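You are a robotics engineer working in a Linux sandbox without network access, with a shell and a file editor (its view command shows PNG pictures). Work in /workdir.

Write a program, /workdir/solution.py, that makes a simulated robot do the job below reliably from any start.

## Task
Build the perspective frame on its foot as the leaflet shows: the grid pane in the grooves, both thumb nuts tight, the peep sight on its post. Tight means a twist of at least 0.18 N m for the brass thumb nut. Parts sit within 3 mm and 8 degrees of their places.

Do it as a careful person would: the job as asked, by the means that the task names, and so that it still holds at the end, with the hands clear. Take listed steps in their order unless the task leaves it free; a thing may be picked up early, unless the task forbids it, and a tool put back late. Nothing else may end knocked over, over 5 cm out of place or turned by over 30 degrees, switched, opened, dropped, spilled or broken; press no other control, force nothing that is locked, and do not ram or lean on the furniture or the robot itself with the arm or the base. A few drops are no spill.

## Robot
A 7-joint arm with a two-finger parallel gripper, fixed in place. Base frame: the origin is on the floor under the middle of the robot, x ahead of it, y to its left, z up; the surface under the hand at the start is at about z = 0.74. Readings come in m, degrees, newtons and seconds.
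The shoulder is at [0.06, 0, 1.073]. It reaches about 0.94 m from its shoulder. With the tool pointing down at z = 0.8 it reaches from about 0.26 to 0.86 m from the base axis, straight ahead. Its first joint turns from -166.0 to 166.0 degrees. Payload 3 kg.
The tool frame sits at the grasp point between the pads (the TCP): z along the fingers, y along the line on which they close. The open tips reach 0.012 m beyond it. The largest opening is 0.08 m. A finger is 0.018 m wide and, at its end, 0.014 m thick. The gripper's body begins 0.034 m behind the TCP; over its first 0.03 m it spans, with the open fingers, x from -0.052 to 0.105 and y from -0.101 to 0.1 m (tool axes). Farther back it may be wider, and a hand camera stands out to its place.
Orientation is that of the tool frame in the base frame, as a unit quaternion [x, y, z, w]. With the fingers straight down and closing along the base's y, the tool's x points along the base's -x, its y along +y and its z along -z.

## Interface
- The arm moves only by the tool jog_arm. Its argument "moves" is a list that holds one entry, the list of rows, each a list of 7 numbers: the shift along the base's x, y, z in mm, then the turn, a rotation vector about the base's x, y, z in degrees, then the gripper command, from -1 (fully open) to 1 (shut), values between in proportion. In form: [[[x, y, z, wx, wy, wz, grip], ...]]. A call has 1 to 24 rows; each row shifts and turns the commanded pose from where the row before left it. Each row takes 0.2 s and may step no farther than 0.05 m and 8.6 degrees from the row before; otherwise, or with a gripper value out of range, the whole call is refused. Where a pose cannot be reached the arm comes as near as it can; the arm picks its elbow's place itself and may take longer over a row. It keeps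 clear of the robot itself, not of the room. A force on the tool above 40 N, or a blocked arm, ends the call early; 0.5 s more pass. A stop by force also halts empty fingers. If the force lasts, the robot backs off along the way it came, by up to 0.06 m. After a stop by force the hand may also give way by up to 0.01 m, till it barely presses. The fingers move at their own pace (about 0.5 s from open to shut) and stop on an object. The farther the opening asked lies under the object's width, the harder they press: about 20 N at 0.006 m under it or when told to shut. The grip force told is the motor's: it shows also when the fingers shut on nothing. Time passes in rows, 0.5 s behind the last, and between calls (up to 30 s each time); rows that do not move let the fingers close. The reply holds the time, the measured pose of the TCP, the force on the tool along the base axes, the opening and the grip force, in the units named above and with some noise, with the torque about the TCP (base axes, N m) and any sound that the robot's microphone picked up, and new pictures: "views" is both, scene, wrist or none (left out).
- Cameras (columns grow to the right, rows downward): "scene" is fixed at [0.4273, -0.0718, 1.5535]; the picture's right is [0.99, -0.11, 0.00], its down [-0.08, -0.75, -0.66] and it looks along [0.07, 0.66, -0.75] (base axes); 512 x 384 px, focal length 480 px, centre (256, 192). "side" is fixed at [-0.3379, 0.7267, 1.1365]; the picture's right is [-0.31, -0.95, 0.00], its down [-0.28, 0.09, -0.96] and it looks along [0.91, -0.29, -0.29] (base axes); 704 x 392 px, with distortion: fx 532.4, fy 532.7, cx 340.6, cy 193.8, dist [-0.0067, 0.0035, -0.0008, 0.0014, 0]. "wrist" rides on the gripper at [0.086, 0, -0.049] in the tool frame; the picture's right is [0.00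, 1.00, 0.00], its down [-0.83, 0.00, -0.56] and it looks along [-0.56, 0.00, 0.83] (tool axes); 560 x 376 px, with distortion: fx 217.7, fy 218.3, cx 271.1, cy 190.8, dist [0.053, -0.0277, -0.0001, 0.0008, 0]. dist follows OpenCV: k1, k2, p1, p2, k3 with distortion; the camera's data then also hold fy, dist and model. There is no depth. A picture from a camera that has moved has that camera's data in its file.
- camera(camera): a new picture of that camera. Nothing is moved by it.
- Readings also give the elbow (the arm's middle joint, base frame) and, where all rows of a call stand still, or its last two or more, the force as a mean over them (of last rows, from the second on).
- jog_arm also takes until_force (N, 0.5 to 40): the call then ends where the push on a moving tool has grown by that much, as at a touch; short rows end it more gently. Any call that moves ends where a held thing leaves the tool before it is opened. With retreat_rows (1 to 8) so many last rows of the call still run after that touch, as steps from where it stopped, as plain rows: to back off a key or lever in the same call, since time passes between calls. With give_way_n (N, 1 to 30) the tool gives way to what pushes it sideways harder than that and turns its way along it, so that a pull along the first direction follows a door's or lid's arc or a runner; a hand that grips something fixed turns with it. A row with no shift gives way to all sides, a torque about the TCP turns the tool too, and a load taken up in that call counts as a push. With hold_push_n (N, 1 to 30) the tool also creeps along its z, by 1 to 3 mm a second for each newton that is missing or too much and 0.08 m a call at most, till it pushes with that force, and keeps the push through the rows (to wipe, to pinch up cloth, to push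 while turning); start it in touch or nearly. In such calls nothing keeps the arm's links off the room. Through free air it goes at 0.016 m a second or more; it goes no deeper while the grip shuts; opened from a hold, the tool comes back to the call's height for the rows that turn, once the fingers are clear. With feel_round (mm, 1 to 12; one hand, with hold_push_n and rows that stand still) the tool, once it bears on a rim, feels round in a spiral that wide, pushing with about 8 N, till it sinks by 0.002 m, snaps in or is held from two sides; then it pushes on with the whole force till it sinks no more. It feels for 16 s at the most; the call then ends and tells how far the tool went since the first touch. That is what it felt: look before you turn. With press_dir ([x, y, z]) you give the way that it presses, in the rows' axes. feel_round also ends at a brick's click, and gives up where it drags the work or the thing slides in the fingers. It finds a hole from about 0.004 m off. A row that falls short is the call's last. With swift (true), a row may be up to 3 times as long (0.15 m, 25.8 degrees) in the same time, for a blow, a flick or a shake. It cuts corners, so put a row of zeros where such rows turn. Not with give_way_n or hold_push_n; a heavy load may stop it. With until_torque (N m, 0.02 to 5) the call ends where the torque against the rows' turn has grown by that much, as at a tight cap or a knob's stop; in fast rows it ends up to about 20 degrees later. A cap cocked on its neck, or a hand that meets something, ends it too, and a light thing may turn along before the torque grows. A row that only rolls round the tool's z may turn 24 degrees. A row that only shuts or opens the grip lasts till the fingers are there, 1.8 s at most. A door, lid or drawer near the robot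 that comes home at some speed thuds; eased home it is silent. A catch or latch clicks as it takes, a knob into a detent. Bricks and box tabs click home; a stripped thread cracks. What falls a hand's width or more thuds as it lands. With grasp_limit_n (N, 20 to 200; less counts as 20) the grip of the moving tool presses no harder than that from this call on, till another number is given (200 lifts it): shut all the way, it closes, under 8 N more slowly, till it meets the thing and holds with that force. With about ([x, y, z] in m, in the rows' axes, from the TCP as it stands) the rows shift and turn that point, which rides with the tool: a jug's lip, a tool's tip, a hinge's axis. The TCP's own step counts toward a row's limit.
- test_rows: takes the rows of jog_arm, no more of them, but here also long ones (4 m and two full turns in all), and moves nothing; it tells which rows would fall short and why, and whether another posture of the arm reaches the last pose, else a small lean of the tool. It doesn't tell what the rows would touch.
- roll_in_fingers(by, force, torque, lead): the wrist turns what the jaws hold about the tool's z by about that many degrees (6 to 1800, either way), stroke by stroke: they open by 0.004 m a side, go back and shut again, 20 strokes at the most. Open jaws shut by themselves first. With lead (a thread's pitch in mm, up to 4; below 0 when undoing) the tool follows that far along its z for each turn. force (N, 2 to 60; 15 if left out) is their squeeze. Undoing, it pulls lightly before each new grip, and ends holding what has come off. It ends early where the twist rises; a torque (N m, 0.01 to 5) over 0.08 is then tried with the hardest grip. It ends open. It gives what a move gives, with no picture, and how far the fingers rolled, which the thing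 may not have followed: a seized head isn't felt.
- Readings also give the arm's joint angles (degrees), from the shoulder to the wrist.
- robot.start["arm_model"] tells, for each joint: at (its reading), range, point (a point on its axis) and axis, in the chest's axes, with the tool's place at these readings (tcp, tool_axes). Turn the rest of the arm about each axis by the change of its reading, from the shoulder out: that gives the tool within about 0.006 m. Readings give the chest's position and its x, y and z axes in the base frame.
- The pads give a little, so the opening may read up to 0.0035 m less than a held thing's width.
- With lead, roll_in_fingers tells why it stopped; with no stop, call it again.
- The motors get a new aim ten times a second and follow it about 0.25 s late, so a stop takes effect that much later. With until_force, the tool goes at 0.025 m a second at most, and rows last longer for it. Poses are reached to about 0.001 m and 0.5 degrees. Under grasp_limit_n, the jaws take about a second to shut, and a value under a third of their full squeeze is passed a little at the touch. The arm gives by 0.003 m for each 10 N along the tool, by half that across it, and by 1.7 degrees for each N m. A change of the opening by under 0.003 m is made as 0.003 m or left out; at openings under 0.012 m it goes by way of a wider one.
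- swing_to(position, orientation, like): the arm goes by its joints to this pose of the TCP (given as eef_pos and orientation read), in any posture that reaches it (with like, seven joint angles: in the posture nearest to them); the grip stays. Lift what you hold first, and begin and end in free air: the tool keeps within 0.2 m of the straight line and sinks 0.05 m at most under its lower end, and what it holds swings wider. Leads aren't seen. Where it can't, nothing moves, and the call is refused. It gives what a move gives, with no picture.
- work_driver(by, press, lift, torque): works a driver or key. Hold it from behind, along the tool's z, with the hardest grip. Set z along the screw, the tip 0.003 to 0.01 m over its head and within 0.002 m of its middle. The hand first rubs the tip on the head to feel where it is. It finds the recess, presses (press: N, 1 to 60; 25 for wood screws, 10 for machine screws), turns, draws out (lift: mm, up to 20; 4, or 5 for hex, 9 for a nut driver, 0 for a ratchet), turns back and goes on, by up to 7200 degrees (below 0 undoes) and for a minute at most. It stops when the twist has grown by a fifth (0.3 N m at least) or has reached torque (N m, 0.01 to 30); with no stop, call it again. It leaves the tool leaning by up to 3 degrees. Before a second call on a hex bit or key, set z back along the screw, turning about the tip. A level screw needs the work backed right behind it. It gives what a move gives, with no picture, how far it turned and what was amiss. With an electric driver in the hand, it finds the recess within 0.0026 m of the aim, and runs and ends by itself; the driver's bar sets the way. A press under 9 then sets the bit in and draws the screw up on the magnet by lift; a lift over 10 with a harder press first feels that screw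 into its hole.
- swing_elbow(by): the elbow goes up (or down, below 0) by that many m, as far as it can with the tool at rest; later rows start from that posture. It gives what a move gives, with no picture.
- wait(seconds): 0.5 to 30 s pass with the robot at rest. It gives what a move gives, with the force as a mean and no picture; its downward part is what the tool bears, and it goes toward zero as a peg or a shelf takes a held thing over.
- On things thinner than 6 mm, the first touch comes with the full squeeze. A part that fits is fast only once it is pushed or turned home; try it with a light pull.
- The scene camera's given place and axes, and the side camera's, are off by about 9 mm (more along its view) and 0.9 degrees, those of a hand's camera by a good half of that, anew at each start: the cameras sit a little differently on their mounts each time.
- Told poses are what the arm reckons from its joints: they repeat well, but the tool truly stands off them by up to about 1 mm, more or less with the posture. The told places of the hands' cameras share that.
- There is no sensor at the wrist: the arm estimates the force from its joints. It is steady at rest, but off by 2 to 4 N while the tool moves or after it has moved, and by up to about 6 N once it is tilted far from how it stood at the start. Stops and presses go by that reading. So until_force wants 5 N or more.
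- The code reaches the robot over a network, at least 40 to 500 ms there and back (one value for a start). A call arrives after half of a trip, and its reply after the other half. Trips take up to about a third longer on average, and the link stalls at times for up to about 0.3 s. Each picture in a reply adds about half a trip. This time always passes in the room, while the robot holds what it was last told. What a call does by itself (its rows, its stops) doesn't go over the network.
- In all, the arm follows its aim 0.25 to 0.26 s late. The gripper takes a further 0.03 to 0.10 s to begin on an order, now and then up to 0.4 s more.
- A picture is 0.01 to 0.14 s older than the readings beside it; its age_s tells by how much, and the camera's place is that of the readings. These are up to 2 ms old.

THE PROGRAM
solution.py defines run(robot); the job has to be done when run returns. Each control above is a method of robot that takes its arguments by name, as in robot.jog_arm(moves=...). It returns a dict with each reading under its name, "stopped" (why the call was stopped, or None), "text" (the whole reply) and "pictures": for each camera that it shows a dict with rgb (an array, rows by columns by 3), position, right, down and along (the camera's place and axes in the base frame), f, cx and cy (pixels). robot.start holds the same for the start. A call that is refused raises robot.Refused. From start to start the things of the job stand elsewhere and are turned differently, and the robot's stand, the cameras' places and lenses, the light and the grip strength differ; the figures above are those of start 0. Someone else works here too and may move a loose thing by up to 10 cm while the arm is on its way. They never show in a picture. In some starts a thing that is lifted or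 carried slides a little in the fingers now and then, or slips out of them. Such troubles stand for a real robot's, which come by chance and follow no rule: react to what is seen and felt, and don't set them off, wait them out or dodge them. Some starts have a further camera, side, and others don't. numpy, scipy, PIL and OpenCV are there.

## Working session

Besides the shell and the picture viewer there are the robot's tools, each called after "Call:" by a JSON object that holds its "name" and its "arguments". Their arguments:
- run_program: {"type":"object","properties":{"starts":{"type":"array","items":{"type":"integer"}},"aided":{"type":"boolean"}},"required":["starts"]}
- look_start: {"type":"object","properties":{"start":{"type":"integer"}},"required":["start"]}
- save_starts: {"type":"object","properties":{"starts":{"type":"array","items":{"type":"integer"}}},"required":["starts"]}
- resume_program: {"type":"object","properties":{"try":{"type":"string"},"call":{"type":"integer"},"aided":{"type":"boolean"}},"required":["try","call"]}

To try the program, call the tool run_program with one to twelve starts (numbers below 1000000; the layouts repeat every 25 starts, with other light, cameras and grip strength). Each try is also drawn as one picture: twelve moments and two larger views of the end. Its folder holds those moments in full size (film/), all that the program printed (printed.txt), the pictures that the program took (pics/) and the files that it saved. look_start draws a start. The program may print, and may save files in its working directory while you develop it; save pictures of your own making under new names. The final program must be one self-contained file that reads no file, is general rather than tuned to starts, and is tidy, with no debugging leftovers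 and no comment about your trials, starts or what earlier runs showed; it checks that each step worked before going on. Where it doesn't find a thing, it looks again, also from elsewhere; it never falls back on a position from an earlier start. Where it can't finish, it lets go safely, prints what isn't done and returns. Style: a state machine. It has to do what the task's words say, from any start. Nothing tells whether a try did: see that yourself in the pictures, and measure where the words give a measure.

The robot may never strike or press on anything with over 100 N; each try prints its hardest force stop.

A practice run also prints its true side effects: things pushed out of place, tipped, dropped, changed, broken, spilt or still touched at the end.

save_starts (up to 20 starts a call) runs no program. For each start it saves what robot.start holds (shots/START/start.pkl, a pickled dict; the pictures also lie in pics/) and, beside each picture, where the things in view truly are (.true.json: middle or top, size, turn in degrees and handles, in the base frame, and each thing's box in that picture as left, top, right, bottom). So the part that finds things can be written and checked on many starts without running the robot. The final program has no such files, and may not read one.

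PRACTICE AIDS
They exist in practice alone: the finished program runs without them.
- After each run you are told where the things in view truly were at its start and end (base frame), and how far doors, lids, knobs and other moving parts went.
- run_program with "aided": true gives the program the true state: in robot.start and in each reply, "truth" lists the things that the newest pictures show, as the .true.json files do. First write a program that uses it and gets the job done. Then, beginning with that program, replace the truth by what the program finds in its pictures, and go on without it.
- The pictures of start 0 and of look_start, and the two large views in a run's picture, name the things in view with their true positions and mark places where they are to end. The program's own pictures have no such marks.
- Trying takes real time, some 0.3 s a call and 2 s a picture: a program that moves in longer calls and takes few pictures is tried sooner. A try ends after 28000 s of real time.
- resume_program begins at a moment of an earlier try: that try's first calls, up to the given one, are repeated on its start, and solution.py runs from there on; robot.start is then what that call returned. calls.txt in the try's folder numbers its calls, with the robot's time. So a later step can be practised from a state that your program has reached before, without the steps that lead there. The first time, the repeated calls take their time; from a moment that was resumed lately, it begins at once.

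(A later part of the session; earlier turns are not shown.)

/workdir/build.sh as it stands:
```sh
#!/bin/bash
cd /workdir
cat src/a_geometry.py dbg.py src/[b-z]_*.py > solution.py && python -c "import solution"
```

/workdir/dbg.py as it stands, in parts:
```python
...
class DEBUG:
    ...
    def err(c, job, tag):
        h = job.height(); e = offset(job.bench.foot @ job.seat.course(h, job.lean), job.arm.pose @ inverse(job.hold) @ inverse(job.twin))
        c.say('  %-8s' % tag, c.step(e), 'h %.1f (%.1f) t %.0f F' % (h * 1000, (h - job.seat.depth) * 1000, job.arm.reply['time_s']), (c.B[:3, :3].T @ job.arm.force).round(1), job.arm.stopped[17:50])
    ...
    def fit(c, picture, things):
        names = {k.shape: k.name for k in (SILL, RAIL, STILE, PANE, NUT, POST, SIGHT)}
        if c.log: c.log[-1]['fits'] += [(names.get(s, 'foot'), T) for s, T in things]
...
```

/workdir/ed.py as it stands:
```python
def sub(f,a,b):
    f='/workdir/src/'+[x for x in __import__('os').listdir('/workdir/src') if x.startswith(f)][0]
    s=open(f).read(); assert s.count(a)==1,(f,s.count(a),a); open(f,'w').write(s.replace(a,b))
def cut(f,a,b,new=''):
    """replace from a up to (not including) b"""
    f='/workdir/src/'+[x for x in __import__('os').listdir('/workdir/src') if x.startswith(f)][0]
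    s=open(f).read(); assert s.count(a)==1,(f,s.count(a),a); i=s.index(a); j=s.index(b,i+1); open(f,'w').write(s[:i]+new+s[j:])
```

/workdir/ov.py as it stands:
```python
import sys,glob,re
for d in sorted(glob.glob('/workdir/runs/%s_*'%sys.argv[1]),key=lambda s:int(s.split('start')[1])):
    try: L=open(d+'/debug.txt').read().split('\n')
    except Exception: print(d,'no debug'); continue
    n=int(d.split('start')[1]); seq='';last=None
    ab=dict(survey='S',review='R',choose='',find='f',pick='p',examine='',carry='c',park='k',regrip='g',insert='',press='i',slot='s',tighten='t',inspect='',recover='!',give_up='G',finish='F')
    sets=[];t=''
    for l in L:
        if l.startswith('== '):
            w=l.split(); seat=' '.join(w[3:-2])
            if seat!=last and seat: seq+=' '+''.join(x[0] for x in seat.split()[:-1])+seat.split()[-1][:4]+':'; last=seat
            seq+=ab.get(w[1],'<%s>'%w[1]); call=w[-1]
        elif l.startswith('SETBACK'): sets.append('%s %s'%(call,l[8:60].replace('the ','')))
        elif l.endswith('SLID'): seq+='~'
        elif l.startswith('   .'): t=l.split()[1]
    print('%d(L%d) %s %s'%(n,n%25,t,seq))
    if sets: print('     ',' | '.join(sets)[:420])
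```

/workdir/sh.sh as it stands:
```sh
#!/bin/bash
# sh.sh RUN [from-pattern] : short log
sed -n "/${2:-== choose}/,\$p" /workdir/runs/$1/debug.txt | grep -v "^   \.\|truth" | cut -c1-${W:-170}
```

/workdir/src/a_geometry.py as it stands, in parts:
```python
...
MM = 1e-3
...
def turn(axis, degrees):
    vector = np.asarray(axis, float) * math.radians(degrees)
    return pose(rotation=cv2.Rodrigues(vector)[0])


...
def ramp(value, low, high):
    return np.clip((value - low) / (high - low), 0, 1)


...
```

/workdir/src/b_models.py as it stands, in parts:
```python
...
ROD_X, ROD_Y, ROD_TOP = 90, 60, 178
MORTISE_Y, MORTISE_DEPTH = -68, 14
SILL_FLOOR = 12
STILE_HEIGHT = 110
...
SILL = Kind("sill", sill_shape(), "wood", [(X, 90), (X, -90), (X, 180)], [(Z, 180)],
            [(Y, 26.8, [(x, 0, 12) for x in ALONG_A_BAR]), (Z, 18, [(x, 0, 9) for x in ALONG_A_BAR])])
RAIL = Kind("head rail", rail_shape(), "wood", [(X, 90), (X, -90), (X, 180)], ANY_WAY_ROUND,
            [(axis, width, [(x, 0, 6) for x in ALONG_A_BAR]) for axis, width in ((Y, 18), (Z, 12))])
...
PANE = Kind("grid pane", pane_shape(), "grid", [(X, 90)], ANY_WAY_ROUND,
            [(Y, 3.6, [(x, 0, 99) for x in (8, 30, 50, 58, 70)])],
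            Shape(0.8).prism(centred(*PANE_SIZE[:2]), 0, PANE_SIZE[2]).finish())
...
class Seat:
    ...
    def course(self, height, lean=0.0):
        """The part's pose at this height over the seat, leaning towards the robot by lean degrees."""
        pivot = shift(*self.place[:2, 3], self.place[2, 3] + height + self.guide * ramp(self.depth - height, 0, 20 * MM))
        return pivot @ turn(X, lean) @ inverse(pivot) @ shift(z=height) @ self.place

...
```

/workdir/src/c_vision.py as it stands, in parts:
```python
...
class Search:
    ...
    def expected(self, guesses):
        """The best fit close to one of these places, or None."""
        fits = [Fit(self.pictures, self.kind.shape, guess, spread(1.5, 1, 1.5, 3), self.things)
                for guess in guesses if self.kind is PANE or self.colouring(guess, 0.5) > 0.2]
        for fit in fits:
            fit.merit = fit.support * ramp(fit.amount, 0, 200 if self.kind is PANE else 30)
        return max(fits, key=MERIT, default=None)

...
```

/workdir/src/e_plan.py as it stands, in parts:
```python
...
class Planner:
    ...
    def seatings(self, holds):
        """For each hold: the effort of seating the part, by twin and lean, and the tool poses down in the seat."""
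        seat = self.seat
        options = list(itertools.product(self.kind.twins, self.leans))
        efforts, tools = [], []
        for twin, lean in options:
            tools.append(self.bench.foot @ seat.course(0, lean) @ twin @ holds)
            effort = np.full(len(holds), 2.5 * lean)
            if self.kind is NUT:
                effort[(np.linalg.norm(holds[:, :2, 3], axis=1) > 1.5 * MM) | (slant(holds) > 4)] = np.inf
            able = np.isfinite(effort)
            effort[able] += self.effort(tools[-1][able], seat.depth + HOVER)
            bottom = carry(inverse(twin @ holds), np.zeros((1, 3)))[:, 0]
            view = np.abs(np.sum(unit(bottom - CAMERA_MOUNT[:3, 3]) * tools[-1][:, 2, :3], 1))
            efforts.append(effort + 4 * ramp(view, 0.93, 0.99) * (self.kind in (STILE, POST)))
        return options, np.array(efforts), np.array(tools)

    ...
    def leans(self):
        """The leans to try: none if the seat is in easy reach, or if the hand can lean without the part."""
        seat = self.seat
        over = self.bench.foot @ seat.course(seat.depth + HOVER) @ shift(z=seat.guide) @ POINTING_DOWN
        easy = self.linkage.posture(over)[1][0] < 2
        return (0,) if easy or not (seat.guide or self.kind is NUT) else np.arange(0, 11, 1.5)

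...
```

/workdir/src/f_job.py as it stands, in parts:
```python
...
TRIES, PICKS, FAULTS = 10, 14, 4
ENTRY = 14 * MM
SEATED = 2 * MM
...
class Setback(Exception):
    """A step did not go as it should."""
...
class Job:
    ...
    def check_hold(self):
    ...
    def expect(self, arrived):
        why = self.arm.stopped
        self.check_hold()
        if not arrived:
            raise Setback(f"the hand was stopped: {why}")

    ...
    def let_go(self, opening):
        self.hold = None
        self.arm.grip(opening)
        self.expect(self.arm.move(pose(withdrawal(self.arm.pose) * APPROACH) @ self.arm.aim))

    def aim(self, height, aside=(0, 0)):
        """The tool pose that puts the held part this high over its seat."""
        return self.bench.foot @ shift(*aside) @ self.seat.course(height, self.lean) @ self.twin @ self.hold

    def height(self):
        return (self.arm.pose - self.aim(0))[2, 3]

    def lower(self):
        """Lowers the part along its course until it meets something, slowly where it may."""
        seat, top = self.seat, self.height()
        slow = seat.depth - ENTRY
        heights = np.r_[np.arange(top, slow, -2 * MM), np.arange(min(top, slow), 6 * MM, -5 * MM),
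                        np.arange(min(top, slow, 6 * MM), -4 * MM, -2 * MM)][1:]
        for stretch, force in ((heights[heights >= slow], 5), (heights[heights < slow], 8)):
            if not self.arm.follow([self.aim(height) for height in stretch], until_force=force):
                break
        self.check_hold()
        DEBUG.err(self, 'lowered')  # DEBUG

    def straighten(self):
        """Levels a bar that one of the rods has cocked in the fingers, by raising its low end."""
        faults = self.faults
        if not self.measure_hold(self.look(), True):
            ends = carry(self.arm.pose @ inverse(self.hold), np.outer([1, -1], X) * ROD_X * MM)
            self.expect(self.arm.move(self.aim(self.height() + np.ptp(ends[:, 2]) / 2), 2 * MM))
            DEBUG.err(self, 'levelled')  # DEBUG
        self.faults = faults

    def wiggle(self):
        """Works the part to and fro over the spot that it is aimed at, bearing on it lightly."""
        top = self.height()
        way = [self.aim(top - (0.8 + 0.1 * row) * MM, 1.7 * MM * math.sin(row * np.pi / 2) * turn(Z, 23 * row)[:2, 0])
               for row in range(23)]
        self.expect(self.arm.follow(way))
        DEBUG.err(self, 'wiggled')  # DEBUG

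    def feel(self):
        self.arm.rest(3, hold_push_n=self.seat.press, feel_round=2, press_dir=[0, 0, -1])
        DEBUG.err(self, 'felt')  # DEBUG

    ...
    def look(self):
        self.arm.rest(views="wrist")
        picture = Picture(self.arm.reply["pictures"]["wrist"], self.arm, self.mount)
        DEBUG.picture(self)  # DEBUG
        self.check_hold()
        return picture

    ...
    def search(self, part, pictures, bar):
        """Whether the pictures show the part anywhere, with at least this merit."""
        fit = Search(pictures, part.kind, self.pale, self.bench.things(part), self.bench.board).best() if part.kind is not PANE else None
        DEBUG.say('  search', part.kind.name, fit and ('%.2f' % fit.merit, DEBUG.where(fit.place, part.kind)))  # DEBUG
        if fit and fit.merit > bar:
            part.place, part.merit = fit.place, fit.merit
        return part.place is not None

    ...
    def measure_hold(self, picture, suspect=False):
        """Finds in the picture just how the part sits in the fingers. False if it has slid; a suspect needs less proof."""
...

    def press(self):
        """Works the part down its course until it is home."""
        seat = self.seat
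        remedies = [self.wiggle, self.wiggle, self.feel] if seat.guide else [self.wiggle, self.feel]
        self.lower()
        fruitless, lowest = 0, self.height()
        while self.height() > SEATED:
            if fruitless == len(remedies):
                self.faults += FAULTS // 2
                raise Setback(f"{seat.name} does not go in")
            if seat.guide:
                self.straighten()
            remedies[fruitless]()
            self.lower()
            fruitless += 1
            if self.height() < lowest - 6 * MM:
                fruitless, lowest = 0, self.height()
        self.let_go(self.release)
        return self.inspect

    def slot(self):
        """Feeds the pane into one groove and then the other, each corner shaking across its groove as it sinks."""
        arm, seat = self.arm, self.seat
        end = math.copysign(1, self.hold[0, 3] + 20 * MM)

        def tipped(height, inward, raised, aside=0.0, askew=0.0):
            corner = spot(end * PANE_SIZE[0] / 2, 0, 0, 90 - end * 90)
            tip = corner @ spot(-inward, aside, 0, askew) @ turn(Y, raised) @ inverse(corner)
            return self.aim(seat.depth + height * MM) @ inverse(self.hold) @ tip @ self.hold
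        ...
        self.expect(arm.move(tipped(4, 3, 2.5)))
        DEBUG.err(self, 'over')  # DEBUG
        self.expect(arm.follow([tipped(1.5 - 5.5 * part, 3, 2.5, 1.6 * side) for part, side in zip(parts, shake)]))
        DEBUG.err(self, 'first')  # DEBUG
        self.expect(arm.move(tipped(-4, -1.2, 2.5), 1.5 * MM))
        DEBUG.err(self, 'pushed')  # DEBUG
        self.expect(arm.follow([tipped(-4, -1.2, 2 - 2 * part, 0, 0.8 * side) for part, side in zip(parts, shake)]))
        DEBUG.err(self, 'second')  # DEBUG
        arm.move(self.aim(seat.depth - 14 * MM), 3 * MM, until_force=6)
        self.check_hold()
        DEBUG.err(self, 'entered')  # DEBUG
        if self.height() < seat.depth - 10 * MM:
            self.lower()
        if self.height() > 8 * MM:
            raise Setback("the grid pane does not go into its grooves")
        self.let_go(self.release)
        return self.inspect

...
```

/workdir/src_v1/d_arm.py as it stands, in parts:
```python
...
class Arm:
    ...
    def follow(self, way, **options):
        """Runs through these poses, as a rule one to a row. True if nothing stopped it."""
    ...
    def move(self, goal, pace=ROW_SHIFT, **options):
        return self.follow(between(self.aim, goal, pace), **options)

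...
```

```bash
cd /workdir && for r in 028_start204 028_start214 022_start216 023_start224; do echo $r; W=125 ./sh.sh $r "== pick the sill" | awk '/== choose the right|== recover/{exit} {print}' | grep -v "^==\|guess\|search\|refit\|opening\|foot" | tail -19| sed 's/slid .*\] SLID/SLID/; s/ slid .*//' ; done
```

```text
028_start204
  picking 22.5 (-181.7,-109.2,38.9) z[ 0.03 -0.26 -0.97] x-84 grasp [-68.25   0.    26.01] 0.0268 0.045 
  hold 0.76 [-0.19 0.20 -0.06 | 0.05 0.02 -0.07]
  seating 7.5 0.036 (68.4,57.3,62.3) z[ 0.26  0.13 -0.96] x-2
  hold 0.80 [-0.12 0.22 -0.13 | 0.15 -0.17 -0.12]
  over     [-0.15 0.10 0.25 | 0.27 0.15 -0.15] h 146.6 (4.6) t 84 F [-0.3  2.3  0.9] 
  lowered  [0.05 0.32 0.22 | -0.23 0.18 -0.22] h 131.5 (-10.5) t 87 F [-0.5  2.1  0.6] : the force on the tool changed b
  hold 0.79 [-0.07 0.22 -0.05 | 0.20 -0.30 -0.12]
  wiggled  [-0.23 0.42 0.41 | 0.17 0.34 -0.17] h 130.6 (-11.4) t 93 F [1.  2.  4.4] 
  lowered  [-0.28 0.27 0.37 | 0.07 0.29 -0.18] h 129.6 (-12.4) t 95 F [0.4 4.6 0.6]  the force on the tool changed by
  hold 0.77 [-0.08 0.20 -0.06 | 0.19 -0.56 -0.10]
  wiggled  [0.06 -0.01 -0.15 | -0.13 -0.17 -0.22] h 130.1 (-11.9) t 102 F [-0.1  0.8  3.2] 
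  lowered  [-0.08 -0.02 -0.15 | -0.13 -0.17 -0.22] h 129.8 (-12.2) t 104 F [-0.4  2.3  1.5]  the force on the tool changed by
  hold 0.80 [-0.07 0.22 0.06 | 0.15 -0.78 -0.09]
  felt     [-0.33 -0.03 1.09 | -0.62 0.97 0.35] h 125.6 (-16.4) t 111 F [1.2 0.2 1. ]  it sank and bears again, or is h
  lowered  [-0.02 0.22 -0.09 | 0.08 -0.04 0.16] h 125.5 (-16.5) t 112 F [0.3 1.4 1.9]  the force on the tool changed by
SETBACK the sill does not go in
028_start214
  other 0.57 [2.25 0.08 -0.18 | 0.56 1.36 -0.09]
  hold 0.52 [-0.04 0.06 -0.18 | 0.09 1.02 -0.10]
  wiggled  [1.54 0.30 -0.00 | 0.20 0.01 -0.27] h 77.6 (-64.4) t 245 F [ 4.7 -2.   0.5] 
  lowered  [1.76 0.28 0.09 | 0.11 0.22 -0.28] h 77.2 (-64.8) t 246 F [ 3.3 -2.8 -0.4]  the force on the tool changed by
  hold 0.41 [-0.01 0.01 -0.08 | 0.06 1.50 -0.12] SLID
  levelled [1.55 0.05 0.09 | -0.09 0.20 -0.14] h 77.1 (-64.9) t 248 F [ 4.4  3.1 -6.9] 
  felt     [2.11 -0.06 0.01 | 0.01 -0.01 -0.28] h 69.4 (-72.6) t 254 F [ 0.4  0.8 -0.6]  it sank and bears again, or is h
  lowered  [1.63 -0.03 -0.02 | -0.10 -0.06 -0.28] h 68.1 (-73.9) t 255 F [ 2.4 -1.7 -0.4]  the force on the tool changed by
  hold 0.54 [-0.02 -0.00 0.03 | 0.08 1.50 -0.06]
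  wiggled  [0.36 0.77 0.35 | 0.27 0.89 0.07] h 67.9 (-74.1) t 261 F [4.  0.5 3.5] 
  lowered  [0.36 0.77 0.35 | 0.27 0.89 0.07] h 67.8 (-74.2) t 262 F [ 2.5  2.3 -0.2]  the force on the tool changed by
  hold 0.39 [-0.01 0.02 -0.03 | 0.04 1.56 -0.10] SLID
  levelled [-0.17 0.14 0.61 | -0.20 1.34 -0.15] h 68.2 (-73.8) t 264 F [ 3.8  5.8 -6.9] 
  wiggled  [-0.40 0.19 0.54 | -0.01 1.17 -0.13] h 68.7 (-73.3) t 269 F [ 3.5 -2.6  0.4] 
  lowered  [-0.44 0.18 0.58 | -0.05 1.28 -0.14] h 68.5 (-73.5) t 271 F [ 3.2 -1.3 -0.5]  the force on the tool changed by
  hold 0.59 [0.03 -0.03 0.09 | 0.03 0.08 -0.11]
  felt     [-0.50 0.05 0.65 | -0.01 1.40 0.13] h 68.1 (-73.9) t 276 F [ 0.4  1.1 -0.6]  it sank and bears again, or is h
  lowered  [-0.51 0.08 0.67 | 0.10 1.45 0.14] h 68.0 (-74.0) t 277 F [ 0.8  1.7 -0.8]  the force on the tool changed by
SETBACK the sill does not go in
022_start216
  hold 0.52 [-0.01 0.37 -0.19 | 0.03 0.24 0.02]
  over     [-0.04 -0.12 0.00 | -0.10 -0.01 0.06] h 147.4 (5.4) t 82 F [-0.4  0.4 -0.5] 
  lowered  [-0.83 -0.09 0.11 | -0.01 -0.22 0.06] h 123.2 (-18.8) t 86 F [ 1.  -0.3  2.2]  the force on the tool changed by
  other 0.67 [0.33 0.42 -0.22 | -0.14 4.46 0.08]
  hold 0.20 [0.00 -0.14 -0.14 | -0.02 -0.07 0.03] SLID
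  levelled [-0.17 -0.55 0.01 | -0.03 -0.03 -0.04] h 127.3 (-14.7) t 89 F [ 0.6  0.1 -7.1] 
  wiggled  [-0.04 -0.03 -0.14 | 0.10 0.27 -0.05] h 125.2 (-16.8) t 94 F [1.3 0.2 4.4] 
  lowered  [0.09 -0.02 0.12 | 0.06 -0.24 -0.00] h 123.6 (-18.4) t 95 F [1.4 0.7 1.8]  the force on the tool changed by
  other 0.61 [-1.10 -0.01 0.69 | -0.27 4.32 0.06]
  hold 0.12 [-0.01 0.06 -0.48 | 0.04 0.57 0.03] SLID
  levelled [-1.12 -0.23 0.09 | -0.15 -0.19 -0.07] h 127.9 (-14.1) t 98 F [-2.   0.7 -8.2] 
  wiggled  [-0.88 -0.04 -0.13 | -0.22 0.27 -0.06] h 126.1 (-15.9) t 103 F [-0.8 -3.7  2.6] 
  lowered  [-0.69 0.12 -0.03 | -0.14 0.06 -0.07] h 123.4 (-18.6) t 104 F [ 0.1 -1.3  1.5]  the force on the tool changed by
  other 0.54 [-0.50 0.01 0.20 | -0.01 4.49 0.02]
  hold 0.07 [0.01 -0.10 0.22 | -0.00 -0.20 -0.00] SLID
  levelled [-1.41 -0.30 0.02 | -0.07 -0.04 0.08] h 127.7 (-14.3) t 108 F [-3.  -0.  -8.5] 
  felt     [-0.78 -0.60 -0.50 | 0.41 1.06 -0.38] h 119.1 (-22.9) t 113 F [-1.8 -0.9 -0.7]  it sank and bears again, or is h
  lowered  [-0.62 -0.35 -0.21 | 0.17 0.45 -0.31] h 118.7 (-23.3) t 114 F [-1.7 -2.4 -0.5]  the force on the tool changed by
SETBACK the sill does not go in
023_start224
  wiggled  [0.11 0.36 0.11 | 0.06 -0.22 -0.03] h 128.5 (-13.5) t 96 F [-0.3  0.  -1. ] 
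  lowered  [0.20 0.22 0.29 | 0.09 -0.58 -0.03] h 123.9 (-18.1) t 98 F [-1.   0.6 -0.7]  the force on the tool changed by
  other 0.59 [1.24 -0.02 -0.26 | -0.05 3.83 -0.01]
  hold 0.13 [0.00 0.05 -0.35 | 0.01 0.28 -0.00] SLID
  levelled [1.28 -0.11 -0.09 | 0.01 0.17 -0.11] h 131.1 (-10.9) t 100 F [ 2.8 -0.8  0.2] 
  wiggled  [1.07 0.02 -0.09 | 0.01 0.17 -0.01] h 128.5 (-13.5) t 106 F [ 3.3 -0.4 -1.1] 
  lowered  [1.30 0.24 0.12 | -0.07 -0.24 -0.11] h 74.9 (-67.1) t 109 F [ 1.8 -1.5  0.3] : the force on the tool changed b
  hold 0.20 [-0.01 0.08 -0.08 | 0.15 0.92 0.13] SLID
  levelled [-3.64 -0.25 0.58 | -0.07 -1.37 0.09] h 78.0 (-64.0) t 112 F [-6.4  1.3 -3.7] 
  wiggled  [-3.33 0.31 0.50 | 0.08 -1.17 -0.18] h 78.6 (-63.4) t 117 F [-6.5 -2.8  4. ] 
  lowered  [-3.40 0.10 0.63 | -0.06 -1.48 -0.28] h 78.0 (-64.0) t 118 F [-2.  -3.1  0.5]  the force on the tool changed by
  other 0.57 [4.69 0.03 -0.69 | -0.06 -0.01 -0.01]
  hold 0.54 [-0.00 0.02 0.11 | -0.05 -0.05 -0.01]
  wiggled  [-3.48 0.30 0.52 | 0.07 -1.23 -0.17] h 78.5 (-63.5) t 125 F [-0.1 -2.   0.7] 
  lowered  [-3.31 0.37 0.96 | 0.01 -2.26 -0.12] h 75.3 (-66.7) t 126 F [-1.1 -1.8  0.5]  the force on the tool changed by
  hold 0.57 [-0.00 0.01 0.13 | -0.04 -0.05 0.01]
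  felt     [-3.29 0.24 1.41 | 0.82 -3.29 -0.07] h 72.3 (-69.7) t 134 F [-2.3 -0.7  0.5]  it sank and bears again, or is h
  lowered  [-3.22 0.40 1.41 | 0.81 -3.29 -0.17] h 72.3 (-69.7) t 136 F [-2.6 -0.2  0.3]  the force on the tool changed by
SETBACK the sill does not go in
```

```bash
cd /workdir && cat > t23.py <<'E'
import glob,re,collections,sys
R=collections.defaultdict(list)
for f in sorted(glob.glob('/workdir/runs/%s/debug.txt'%sys.argv[1])):
    seat=None;cur=None;g=''
    for l in open(f):
        if l.startswith('== '):
            w=l.split()
            if cur: R[seat].append(f.split('start')[1][:3]+g+':'+','.join(cur))
            seat=w[-3]; cur=[] if w[1]=='press' else None
        elif l.startswith('  picking') and seat=='sill': g='(%d)'%abs(float(re.search(r'grasp \[ *([-\d.]+)',l).group(1)))
        elif l.startswith('  picking'): g=''
        elif cur is not None and l.startswith('  lowered'):
            h,d=re.search(r'h ([-\d.]+) \(([-\d.]+)\)',l).groups(); cur.append('ok' if float(h)<2 else '%.0f'%float(d))
for k,v in R.items(): print(k,len(v),'clean',sum(x.endswith(':ok') for x in v),' '.join(x for x in v if not x.endswith(':ok')))
print([x for x in R['sill'] if x.endswith(':ok')])
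E
python t23.py '02[0-38]_*'
```

```text
sill 28 clean 8 206(28):-9,ok 201(28):-9,ok 203(28):-9,ok 205(28):-19,-22,-27,-28,-32,-33,-35 209(28):-10,ok 210(28):-9,ok 212(28):-9,ok 213(28):-10,ok 215(28):-11,ok 216(28):-19,-18,-19,-23 205(28):-10,ok 217(28):-19,-140,ok 218(28):-9,-9,ok 219(28):-9,ok 220(28):-9,-9,ok 221(28):-9,ok 223(28):-10,ok 224(28):-19,-18,-67,-64,-67,-70 204(68):-10,-12,-12,-16 214(28):-10,-22,-24,-26,-63,-64,-65,-74,-74,-74,-74
stile 50 clean 21 202:-1,ok 206:-9,ok 200:-10,ok 200:-10,ok 201:-10,-11,ok 203:-10,ok 207:-10,ok 208:-10,ok 208:7,-113,-113,-113 209:-10,ok 210:-9,ok 211:-10,-10,ok 212:-10,ok 212:-10,ok 213:-10,-10,ok 215:-10,ok 205:-10,ok 217:-2,-10,ok 217:-10,-10,ok 218:-10,ok 218:-9,-10,ok 219:-10,ok 219:-10,-10,ok 221:-10,-10,ok 222:-10,-10,ok 222:-10,ok 224:-9,ok 204:-10,ok 214:-10,ok
rail 21 clean 9 200:-10,ok 207:-10,ok 208:-17,ok 210:-10,ok 211:-10,ok 212:-17,ok 215:-10,ok 216:-10,ok 217:-11,ok 219:-10,ok 221:-10,ok 223:-9,ok
post 21 clean 9 202:-0,-0,ok 206:-1,-1,ok 200:-1,-1,ok 201:-2,ok 207:-0,-1,ok 208:-2,-2,ok 209:-1,-1,ok 210:-2,ok 211:-2,ok 213:-1,ok 219:-2,ok 220:-2,ok
sight 26 clean 22 200:1,1,ok 208:3,3,3 212:-1,ok 213:2,2,1
['202(28):ok', '200(28):ok', '207(28):ok', '208(28):ok', '211(28):ok', '216(28):ok', '222(28):ok', '224(28):ok']
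```

```bash
cd /workdir && python - <<'E'
from ed import *
sub('b','''ramp(self.depth - height, 0, 20 * MM))''','''ramp(self.depth - height, ROD_TIP, 3 * ROD_TIP))''')
sub('b','''MORTISE_Y, MORTISE_DEPTH = -68, 14
''','''ROD_TIP = 9.5 * MM
MORTISE_Y, MORTISE_DEPTH = -68, 14
''')
sub('e','''            effort = np.full(len(holds), 2.5 * lean)
''','''            effort = np.full(len(holds), 0.7 * lean ** 2 if self.kind in (SILL, RAIL) else 2.5 * lean)
''')
sub('e','''else np.arange(0, 11, 1.5)''','''else np.arange(0, 6.1 if self.kind is SILL else 11, 1.5)''')
cut('f','    def lower(self):','    def straighten','''    def lower(self, bottom=-4 * MM):
        """Lowers the part along its course, slowly where it may meet something. True if it met nothing."""
        top, slow = self.height(), self.seat.depth - ENTRY
        heights = np.r_[np.arange(top, slow, -2 * MM), np.arange(min(top, slow), 6 * MM, -5 * MM),
                        np.arange(min(top, slow, 6 * MM), bottom, -2 * MM)][1:]
        heights = np.r_[heights[heights > bottom], bottom]
        free = all(self.arm.follow([self.aim(height) for height in stretch], until_force=force)
                   for stretch, force in ((heights[heights >= slow], 5), (heights[heights < slow], 8)))
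        self.check_hold()
        DEBUG.err(self, 'lowered')  # DEBUG
        return free

''')
cut('f','    def straighten','    def feel','''    def wiggle(self, sink=3 * MM):
        """Works the part to and fro over the spot that it is aimed at, while it sinks a little."""
        heights = self.height() - np.linspace(0.8 * MM, sink, 23)
        way = [self.aim(height, 1.7 * MM * math.sin(row * np.pi / 2) * turn(Z, 23 * row)[:2, 0]) for row, height in enumerate(heights)]
        self.expect(self.arm.follow(way))
        DEBUG.err(self, 'wiggled')  # DEBUG

''')
cut('f','    def press(self):','    def slot','''    def press(self):
        """Works the part down its course until it is home.

        A bar would cock in the fingers if one end caught under a rod's thin tip, so it is always worked past there.
        """
        seat, remedies = self.seat, [self.wiggle, self.wiggle, self.feel]
        shoulder = seat.depth - ROD_TIP
        if seat.guide and self.height() > shoulder + 3 * MM and self.lower(shoulder + 1.5 * MM):
            self.wiggle(self.height() - shoulder + 2 * MM)
            self.wiggle(2 * MM)
        self.lower()
        fruitless, lowest = 0, self.height()
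        while self.height() > SEATED:
            cocked = seat.guide and not self.measure_hold(self.look(), True)
            if cocked or fruitless == len(remedies):
                self.faults += FAULTS // 2
                raise Setback(f"{seat.name} does not go in")
            remedies[fruitless]()
            self.lower()
            fruitless += 1
            if self.height() < lowest - 6 * MM:
                fruitless, lowest = 0, self.height()
        self.let_go(self.release)
        return self.inspect

''')
cut('f','''        arm.move(self.aim(seat.depth - 14 * MM), 3 * MM, until_force=6)''','''        if self.height() > 8 * MM:''','''        top = np.inf
        while 8 * MM < self.height() < top - 3 * MM:
            top = self.height()
            self.lower()
''')
sub('c','''            fit.merit = fit.support * ramp(fit.amount, 0, 200 if self.kind is PANE else 30)''','''            fit.merit = 1.5 * fit.support * ramp(fit.amount, 0, 200) if self.kind is PANE else fit.support * ramp(fit.amount, 0, 30)''')
E
grep -n "== recover" -A14 runs/022_start216/debug.txt | grep -v "   \.[0-9]" | cut -c1-170 | head -12; grep -n "== pick the sill" -A3 runs/022_start216/debug.txt runs/023_start224/debug.txt | grep picking | cut -c1-170; grep -h "truth lipped" runs/022_start216/debug.txt runs/023_start224/debug.txt | cut -c1-90
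```

```text
109:== recover the sill call 46
112-== find the sill call 48
116-      truth lipped sill [ -0.5  59.9 165. ] yaw 0 tilt 4
117-      truth brass thumb nut [349.5  35.6  10. ] yaw 146 tilt 31
122-  guess sill ('0.73 0.73', '(-0.3,59.5,166.0) z[-0.07 -0.01  1.  ] x-0')
123-== choose the sill call 55
runs/022_start216/debug.txt-38-  picking 1.4 (-176.5,4.9,27.7) z[-0. -0. -1.] x77 grasp [28.5  0.  15. ] 0.0268 0.045 
runs/022_start216/debug.txt-125-  picking 1.4 (-29.2,59.6,170.0) z[ 0.07  0.01 -1.  ] x-0 grasp [-28.5   0.   15. ] 0.0268 0.045 on course
runs/023_start224/debug.txt-38-  picking 1.4 (-169.9,-28.8,27.7) z[-0.  0. -1.] x90 grasp [28.5  0.  15. ] 0.0268 0.045 
runs/023_start224/debug.txt-140-  picking 2.8 (28.2,59.5,132.2) z[ 0.05  0.02 -1.  ] x180 grasp [28.5  0.  21. ] 0.0268 0.045 on course
      truth lipped sill [-170.2   32.9   21. ] yaw 77 tilt 0
      truth lipped sill [-169.5   32.1   66. ] yaw 77 tilt 0
      truth lipped sill [ -0.5  59.9 202. ] yaw 0 tilt 0
      truth lipped sill [ -0.5  59.9 170. ] yaw 0 tilt 5
      truth lipped sill [ -0.5  59.9 165. ] yaw 0 tilt 4
      truth lipped sill [-0.5 59.9 45. ] yaw 0 tilt 0
      truth lipped sill [-169.3   -0.2   21.4] yaw 90 tilt 0
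      truth lipped sill [-169.3   -1.6   67.4] yaw 90 tilt 0
      truth lipped sill [  0.5  59.2 202.4] yaw 0 tilt 0
      truth lipped sill [ -0.2  59.9 170.4] yaw 0 tilt 4
      truth lipped sill [  0.5  59.2 121.4] yaw 0 tilt 3
      truth lipped sill [ -0.3  59.9 123.4] yaw 0 tilt 2
      truth lipped sill [  1.2  59.9 118.4] yaw 0 tilt 3
      truth lipped sill [ 1.1 59.9 45.4] yaw 0 tilt 0
```

```bash
cd /workdir && ./build.sh && python -m pyflakes solution.py 2>&1 | head
```

```text
python3.13: No module named pyflakes
```

Call:
{"name": "run_program", "arguments": {"starts": [204,214], "aided": true}}

```text
start 204: the program ran to its end; ended at 660 s after 322 calls; force stops 2, the hardest at 65 N; side effects: none; picture: runs/029_start204/film.png
truly, at the start (base frame, m): lipped sill middle [0.407, 0.66, 0.761], turned -129.0 degrees; head rail middle [0.379, 0.716, 0.758], turned 45.0 degrees; grooved stile middle [0.32, 0.734, 0.807], turned -45.0 degrees; grooved stile middle [0.391, 0.804, 0.807], turned -45.0 degrees; grid pane middle [0.803, 0.449, 0.81], turned -45.0 degrees; sight post middle [0.711, 0.414, 0.791], turned -45.0 degrees; peep sight middle [0.779, 0.296, 0.774], turned -92.0 degrees; brass thumb nut middle [0.73, 0.268, 0.759], turned -43.0 degrees; brass thumb nut middle [0.5, 0.409, 0.759], turned -152.0 degrees
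truly, at the end (base frame, m): lipped sill middle [0.393, 0.738, 0.802], turned -116.0 degrees; head rail middle [0.376, 0.713, 0.758], turned 45.0 degrees; grooved stile middle [0.358, 0.654, 0.861], turned 31.0 degrees; grooved stile middle [0.439, 0.815, 0.87], turned 31.0 degrees; grid pane middle [0.473, 0.651, 0.785], turned 32.0 degrees; sight post middle [0.71, 0.414, 0.791], turned -45.0 degrees; peep sight middle [0.778, 0.296, 0.774], turned -91.0 degrees; brass thumb nut middle [0.73, 0.268, 0.759], turned -43.0 degrees; brass thumb nut middle [0.5, 0.409, 0.759], turned -152.0 degrees; frame foot middle [0.449, 0.708, 0.847], turned 64.0 degrees; frame parts board middle [0.568, 0.555, 0.757], turned -45.0 degrees
Stopped because the hand was stopped: stopped in row 2: the force on the tool changed by as much as was asked; the commanded pose now lies on the row's line, as far along as the tool got. Not done: the grid pane, the head rail, the right thumb nut, the left thumb nut, the post, the peep sight.

start 214: the program ran to its end; ended at 701 s after 344 calls; force stops 0; side effects: none; picture: runs/029_start214/film.png
truly, at the start (base frame, m): lipped sill middle [0.414, 0.711, 0.761], turned 45.0 degrees; head rail middle [0.254, 0.657, 0.758], turned 57.0 degrees; grooved stile middle [0.285, 0.769, 0.807], turned -45.0 degrees; grooved stile middle [0.355, 0.84, 0.807], turned -45.0 degrees; grid pane middle [0.767, 0.484, 0.81], turned -45.0 degrees; sight post middle [0.675, 0.449, 0.791], turned -45.0 degrees; peep sight middle [0.747, 0.383, 0.774], turned 56.0 degrees; brass thumb nut middle [0.692, 0.276, 0.759], turned -157.0 degrees; brass thumb nut middle [0.612, 0.346, 0.759], turned 80.0 degrees
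truly, at the end (base frame, m): lipped sill middle [0.577, 0.632, 0.785], turned 135.0 degrees; head rail middle [0.254, 0.657, 0.758], turned 57.0 degrees; grooved stile middle [0.515, 0.694, 0.843], turned -45.0 degrees; grooved stile middle [0.638, 0.567, 0.849], turned -139.0 degrees; grid pane middle [0.535, 0.568, 0.83], turned -15.0 degrees; sight post middle [0.675, 0.449, 0.791], turned -45.0 degrees; peep sight middle [0.747, 0.382, 0.774], turned 56.0 degrees; brass thumb nut middle [0.692, 0.276, 0.759], turned -157.0 degrees; brass thumb nut middle [0.612, 0.346, 0.759], turned 80.0 degrees; frame foot middle [0.534, 0.589, 0.835], turned -45.0 degrees; frame parts board middle [0.534, 0.59, 0.757], turned -45.0 degrees; perspective frame leaflet middle [0.735, 0.773, 0.873], turned -45.0 degrees
Stopped because the grid pane does not go into its grooves. Not done: the grid pane, the head rail, the right thumb nut, the left thumb nut, the post, the peep sight.
```

```bash
cd /workdir && python ov.py 029 | cut -c1-330; sed -n '/== slot the grid/,$p' runs/029_start204/debug.txt | cut -c1-175 | sed -n 1,48p
```

```text
204(L4) t660 S sill:p~c~ckfpci rstil:pckfp~ci lstil:pci gpane:pcs!gcs!gcs!gcs!gcs!gcs!gcs!gcs!g!gGF
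      147 grid pane does not go into its grooves | 168 grid pane does not go into its grooves | 189 grid pane does not go into its grooves | 210 grid pane does not go into its grooves | 231 grid pane does not go into its grooves | 252 grid pane does not go into its grooves | 273 grid pane does not go into its grooves | 294 grid 
214(L14) t701 S sill:pci~!f rstil:pckfpci lstil:pci gpane:pcs!gcs!gcs!gcs!gcs!gcs!gcs!gcs!gcs!gcsGF
      32 sill does not go in | 130 grid pane does not go into its grooves | 151 grid pane does not go into its grooves | 172 grid pane does not go into its grooves | 193 grid pane does not go into its grooves | 214 grid pane does not go into its grooves | 235 grid pane does not go into its grooves | 256 grid pane does not go int
== slot the grid pane call 147
   .148 t354 [ 52.7  47.9 263.3] F [ 2.   1.6 -1. ] T [-0.26  0.18 -0.13] op 3.7 35 q [ 48  53 -15  49  23  74  80]  
  over     [-2.10 -0.34 2.60 | 0.02 2.17 -0.27] h 114.5 (4.5) t 354 F [ 2.   1.6 -1. ] 
   .149 t359 [ 53.   48.  255.4] F [-1.1  0.8 -0.7] T [-0.05 -0.21 -0.07] op 3.7 35 q [ 48  54 -14  50  23  73  79]  
  first    [-2.29 -0.44 2.84 | 0.06 2.44 0.07] h 106.6 (-3.4) t 359 F [-1.1  0.8 -0.7] 
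   .150 t360 [ 56.4  48.5 255.2] F [-1.2  1.2  0. ] T [-0.18 -0.23 -0.15] op 3.7 36 q [ 48  54 -14  50  23  73  79]  
  pushed   [1.17 0.07 2.79 | 0.06 2.44 0.07] h 106.4 (-3.6) t 360 F [-1.2  1.2  0. ] 
   .151 t366 [ 52.8  48.8 253.9] F [-0.3  1.6  0.5] T [-0.23 -0.15 -0.03] op 3.7 35 q [ 49  53 -15  51  21  72  80]  
  second   [1.64 0.92 0.56 | 0.29 0.05 -0.14] h 105.1 (-4.9) t 366 F [-0.3  1.6  0.5] 
   .152 t368 [ 51.4  49.7 248.2] F [0.8 0.5 2.1] T [-0.3  -0.11  0.09] op 3.7 35 q [ 50  54 -15  51  21  72  80] stopped in row 5: the force on the tool changed by as much as 
  lowered  [0.47 0.89 0.37 | 0.23 -0.10 0.02] h 99.4 (-10.6) t 368 F [0.8 0.5 2.1]  the force on the tool changed by
   .153 t369 [ 51.4  49.5 248. ] F [0.4 1.1 3.2] T [-0.34 -0.07  0.04] op 3.7 35 q [ 50  54 -15  51  21  71  80] stopped in row 2: the force on the tool changed by as much as 
  lowered  [0.53 0.62 0.41 | 0.24 -0.10 -0.02] h 99.2 (-10.8) t 369 F [0.4 1.1 3.2]  the force on the tool changed by
SETBACK the grid pane does not go into its grooves
== recover the grid pane call 153
   .154 t371 [ 51.4  49.3 278.1] F [-0.5  0.9  0. ] T [-0.01  0.07 -0.23] op 3.7 35 q [ 49  53 -15  47  21  75  81]  
== examine the grid pane call 154
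== regrip the grid pane call 154
  standing (0.0,-128.0,12.0) z[-0. -0.  1.] x-0 (-50.6,-128.0,112.0) z[ 0.13 -0.   -0.99] x-0
   .155 t372 [ 51.4  19.2 348.1] F [1.2 0.8 0. ] T [-0.15  0.18 -0.14] op 3.7 35 q [ 50  43 -16  56  19  78  81]  
   .156 t376 [ -50.9 -128.5  171.8] F [-0.6  0.5 -0.3] T [ 0.13  0.08 -0.06] op 3.7 35 q [ 52  26   3 107 -11  49 -73]  
   .157 t378 [ -51.  -128.   141.9] F [-0.4  1.6  2.1] T [-0.22 -0.01 -0.06] op 3.7 35 q [ 52  29   3 108 -12  46 -72]  
   .158 t379 [ -50.2 -128.3  122. ] F [-0.1  1.  -1. ] T [-0.01  0.03 -0.03] op 3.7 35 q [ 51  31   3 108 -13  44 -72]  
   .159 t382 [ -50.3 -127.9  112.5] F [-1.2  0.5  0.3] T [-0.11  0.03 -0.03] op 3.7 35 q [ 51  32   3 108 -13  43 -72] stopped in row 7: the force on the tool changed by as mu
   .160 t383 [ -50.7 -128.1  112.7] F [-1.   1.1 -0.5] T [-0.09 -0.01 -0.09] op 12.7 0 q [ 51  32   3 108 -13  43 -72]  
   .161 t384 [   7.9 -128.2  111.3] F [-0.9  2.3 -1.3] T [-0.28  0.08 -0.15] op 12.7 0 q [ 41  30   6 110  -5  39 -84]  
   .162 t385 [   7.9 -128.3  111.3] F [-0.6  2.2 -1. ] T [-0.24  0.1  -0.14] op 3.7 35 q [ 41  30   6 110  -5  39 -84]  
   .163 t386 [   7.9 -128.3  111.3] F [-0.5  2.2 -1.1] T [-0.28  0.11 -0.14] op 3.7 35 q [ 41  30   6 110  -5  39 -84]  
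      truth grid pane [  -0.7 -128.7   66.1] yaw 0 tilt 0
  along -0.10
   .164 t387 [   8.1 -128.5  140.5] F [1.3 0.6 0.1] T [-0.01  0.2  -0.14] op 3.7 35 q [ 41  27   7 110  -5  42 -84]  
== carry the grid pane call 164
  seating 6.0 0.014 (8.5,59.3,148.0) z[ 0.    0.1  -0.99] x-0
   .165 t388 [   8.  -128.9  170.8] F [ 0.5  0.6 -1.5] T [-0.05  0.04 -0.25] op 3.7 35 q [ 40  24   8 110  -5  46 -84]  
   .166 t390 [  9.   28.6 302. ] F [ 2.4  1.6 -0.4] T [-0.01  0.2  -0.14] op 3.7 35 q [ 45  44   4  58  -3  72 -87]  
   .167 t392 [  8.8  48.8 271.6] F [ 0.4  0.9 -0.3] T [-0.1  -0.01 -0.08] op 3.7 35 q [ 45  52   4  49  -3  73 -87]  
   .168 t393 [  8.8  48.8 271.9] F [-0.1  1.1 -0.2] T [-0.13 -0.08 -0.1 ] op 3.7 35 q [ 45  52   4  49  -3  73 -87]  
      truth grid pane [  0.6  53.7 227.1] yaw 0 tilt 6
  hold 0.44 [-0.05 0.17 0.02 | -0.04 -0.00 -0.12] slid 0.44 [-0.05 0.17 0.02 | -0.04 -0.00 -0.12] 
  foot 0.95 185 [-0.17 0.02 -0.10 | 0.01 -0.02 0.08]
  scene steady 0.86 best 0.87 n86 [0.34 -0.04 -1.26 | 0.18 -0.67 -0.00]
== slot the grid pane call 168
   .169 t395 [  9.6  48.8 264.9] F [1.2 1.6 1.3] T [-0.16  0.16 -0.01] op 3.7 35 q [ 44  52   5  50  -2  72 -88]  
  over     [-3.07 -0.07 1.03 | 0.10 2.58 -0.04] h 117.0 (7.0) t 395 F [1.2 1.6 1.3] 
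   .170 t400 [  9.4  48.3 256.3] F [-0.5  0.4  0.8] T [ 0.06  0.04 -0.19] op 3.7 35 q [ 44  52   5  52  -2  70 -88]  
  first    [-3.29 -0.56 1.09 | 0.10 2.58 -0.04] h 108.4 (-1.6) t 400 F [-0.5  0.4  0.8] 
   .171 t401 [ 13.3  48.8 256.4] F [ 0.4  1.  -0.1] T [-0.08  0.14 -0.19] op 3.7 35 q [ 43  52   5  52  -2  70 -88]  
  pushed   [0.67 -0.24 1.02 | -0.00 2.53 -0.04] h 108.5 (-1.5) t 401 F [ 0.4  1.  -0.1] 
```

View /workdir/runs/029_start204/film.png

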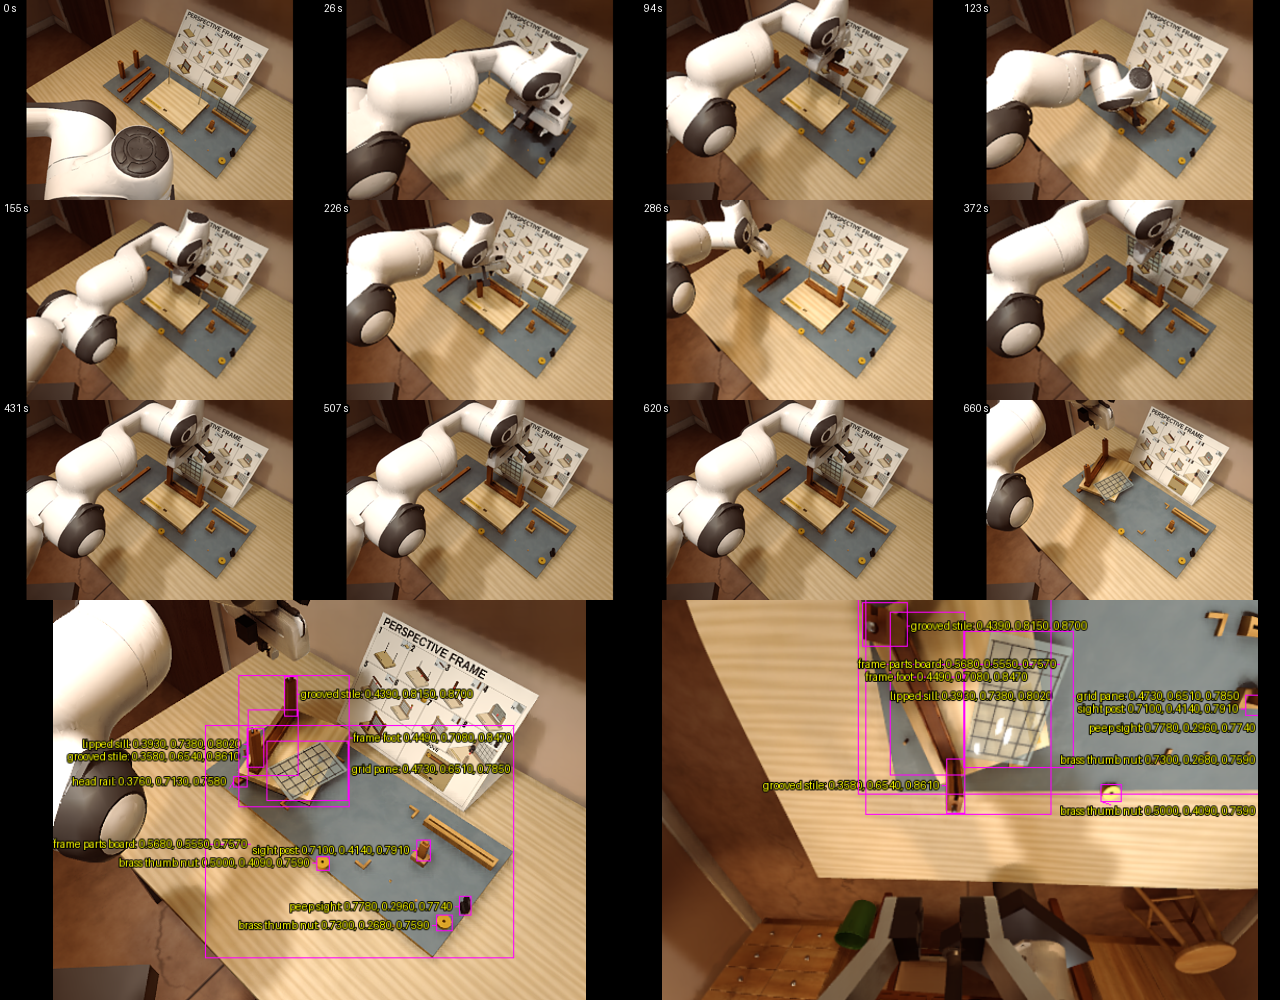

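```bash
cd /workdir && awk '/== slot the grid pane call 294/{f=1} f' runs/029_start204/debug.txt | sed 's/ T \[[^]]*\]//; s/ q \[[^]]*\]//' | cut -c1-150 | sed -n 8,52p; for r in 204 214; do grep "lowered" runs/029_start$r/debug.txt | awk '{print}' | grep -o "h [0-9.]* ([-0-9.]*)" | tail -22 | tr '\n' ' ' | sed 's/h [0-9.]* //g'; echo; done
```

```text
   .298 t634 [  9.6  49.  252.8] F [-0.1  2.1  0.6] op 3.7 35  
  second   [1.41 -0.20 0.55 | -0.13 0.11 -0.01] h 105.5 (-4.5) t 634 F [-0.1  2.1  0.6] 
   .299 t635 [  8.   50.4 245.9] F [0.8 2.  2.3] op 3.7 35 stopped in row 5: the force on the tool changed by as much as was asked; the commanded pos 
  lowered  [-0.27 -0.12 0.47 | -0.28 0.18 0.09] h 98.6 (-11.4) t 635 F [0.8 2.  2.3]  the force on the tool changed by
   .300 t636 [  7.7  50.7 245.8] F [1.3 0.9 5.4] op 3.7 35  
   .301 t638 [  8.4  52.2 241.3] F [ 1.   5.8 -0.1] op 3.7 35 stopped in row 3: the force on the tool changed by as much as was asked; the commanded p
  lowered  [0.01 -1.77 0.44 | -0.79 0.21 0.09] h 94.0 (-16.0) t 638 F [ 1.   5.8 -0.1]  the force on the tool changed by
   .302 t639 [  8.2  52.7 240.2] F [ 0.3 -0.   4.4] op 3.7 35 stopped in row 3: the force on the tool changed by as much as was asked; the commanded p
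  lowered  [0.12 -1.92 0.39 | -0.85 0.06 0.10] h 92.9 (-17.1) t 639 F [ 0.3 -0.   4.4]  the force on the tool changed by
SETBACK the grid pane does not go into its grooves
== recover the grid pane call 302
   .303 t641 [  8.   53.5 271.8] F [-0.4  0.1 -0.5] op 3.7 35  
== examine the grid pane call 303
== regrip the grid pane call 303
  standing (0.0,-128.0,12.0) z[-0. -0.  1.] x-0 (7.9,-128.0,110.7) z[ 0. -0. -1.] x-0
   .304 t642 [  8.9  37.9 304. ] F [ 0.1  8.7 -0.5] op 3.7 35  
   .305 t643 [  8.3  19.9 316.3] F [-1.2 10.5  5.5] op 3.7 35 the force on the tool passed its limit at 65 N (the readings are from after the stop); t
SETBACK the hand was stopped: the force on the tool passed its limit at 65 N (the readings are from after the stop); the commanded pose is now the mea
== recover the grid pane call 305
   .306 t645 [  8.4  19.4 337.5] F [-0.8  6.7 -7.1] op 3.7 35  
== examine the grid pane call 306
== regrip the grid pane call 306
  standing (0.0,-128.0,12.0) z[-0. -0.  1.] x-0 (7.9,-128.0,110.7) z[ 0. -0. -1.] x-0
   .307 t646 [  8.2  12.2 339.3] F [-0.7  7.1  0.5] op 3.7 35 the force on the tool passed its limit at 45 N (the readings are from after the stop); t
SETBACK the hand was stopped: the force on the tool passed its limit at 45 N (the readings are from after the stop); the commanded pose is now the mea
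== give_up the grid pane call 307
  parking True (-200.0,-22.1,110.7) z[ 0.  0. -1.] x90 (-200.0,-30.0,66.5) z[-0. -0.  1.] x90
   .308 t650 [-195.4  -27.1  348.1] F [ 0.3 14.  17.4] op 4.0 35  
   .309 t653 [-203.6  -25.2  282. ] F [-3.5  3.7  3.8] op 4.0 34 stopped in row 2: the force on the tool changed by as much as was asked; the commande
SETBACK the hand was stopped: stopped in row 2: the force on the tool changed by as much as was asked; the commanded pose now lies on the row's line, 
== finish the grid pane call 309
   .310 t654 [-204.4  -25.5  282.2] F [-2.4  3.   4.3] op 3.7 35 stopped in row 1: the force on the tool changed by as much as was asked; the commande
   .311 t656 [-204.2  -25.9  282. ] F [-0.8  1.3  2.6] op 15.8 0  
   .312 t660 [-207.7  -23.6  361.3] F [-0.   2.3  1.3] op 15.8 0  
(-7.8) (-140.8) (-8.6) (-128.9) (-129.8) (-10.6) (-10.8) (-11.1) (-11.6) (-11.3) (-11.6) (-10.8) (-11.2) (-11.1) (-11.5) (-11.4) (-11.6) (-11.4) (-11.7) (-11.4) (-16.0) (-17.1) 
(-10.1) (-129.8) (-10.2) (-10.4) (-10.4) (-10.6) (-10.1) (-10.4) (-10.2) (-10.6) (-9.9) (-10.1) (-9.8) (-9.9) (-10.2) (-10.3) (-9.8) (-10.0) (-9.8) (-10.1) (-10.1) (-10.3) 
```

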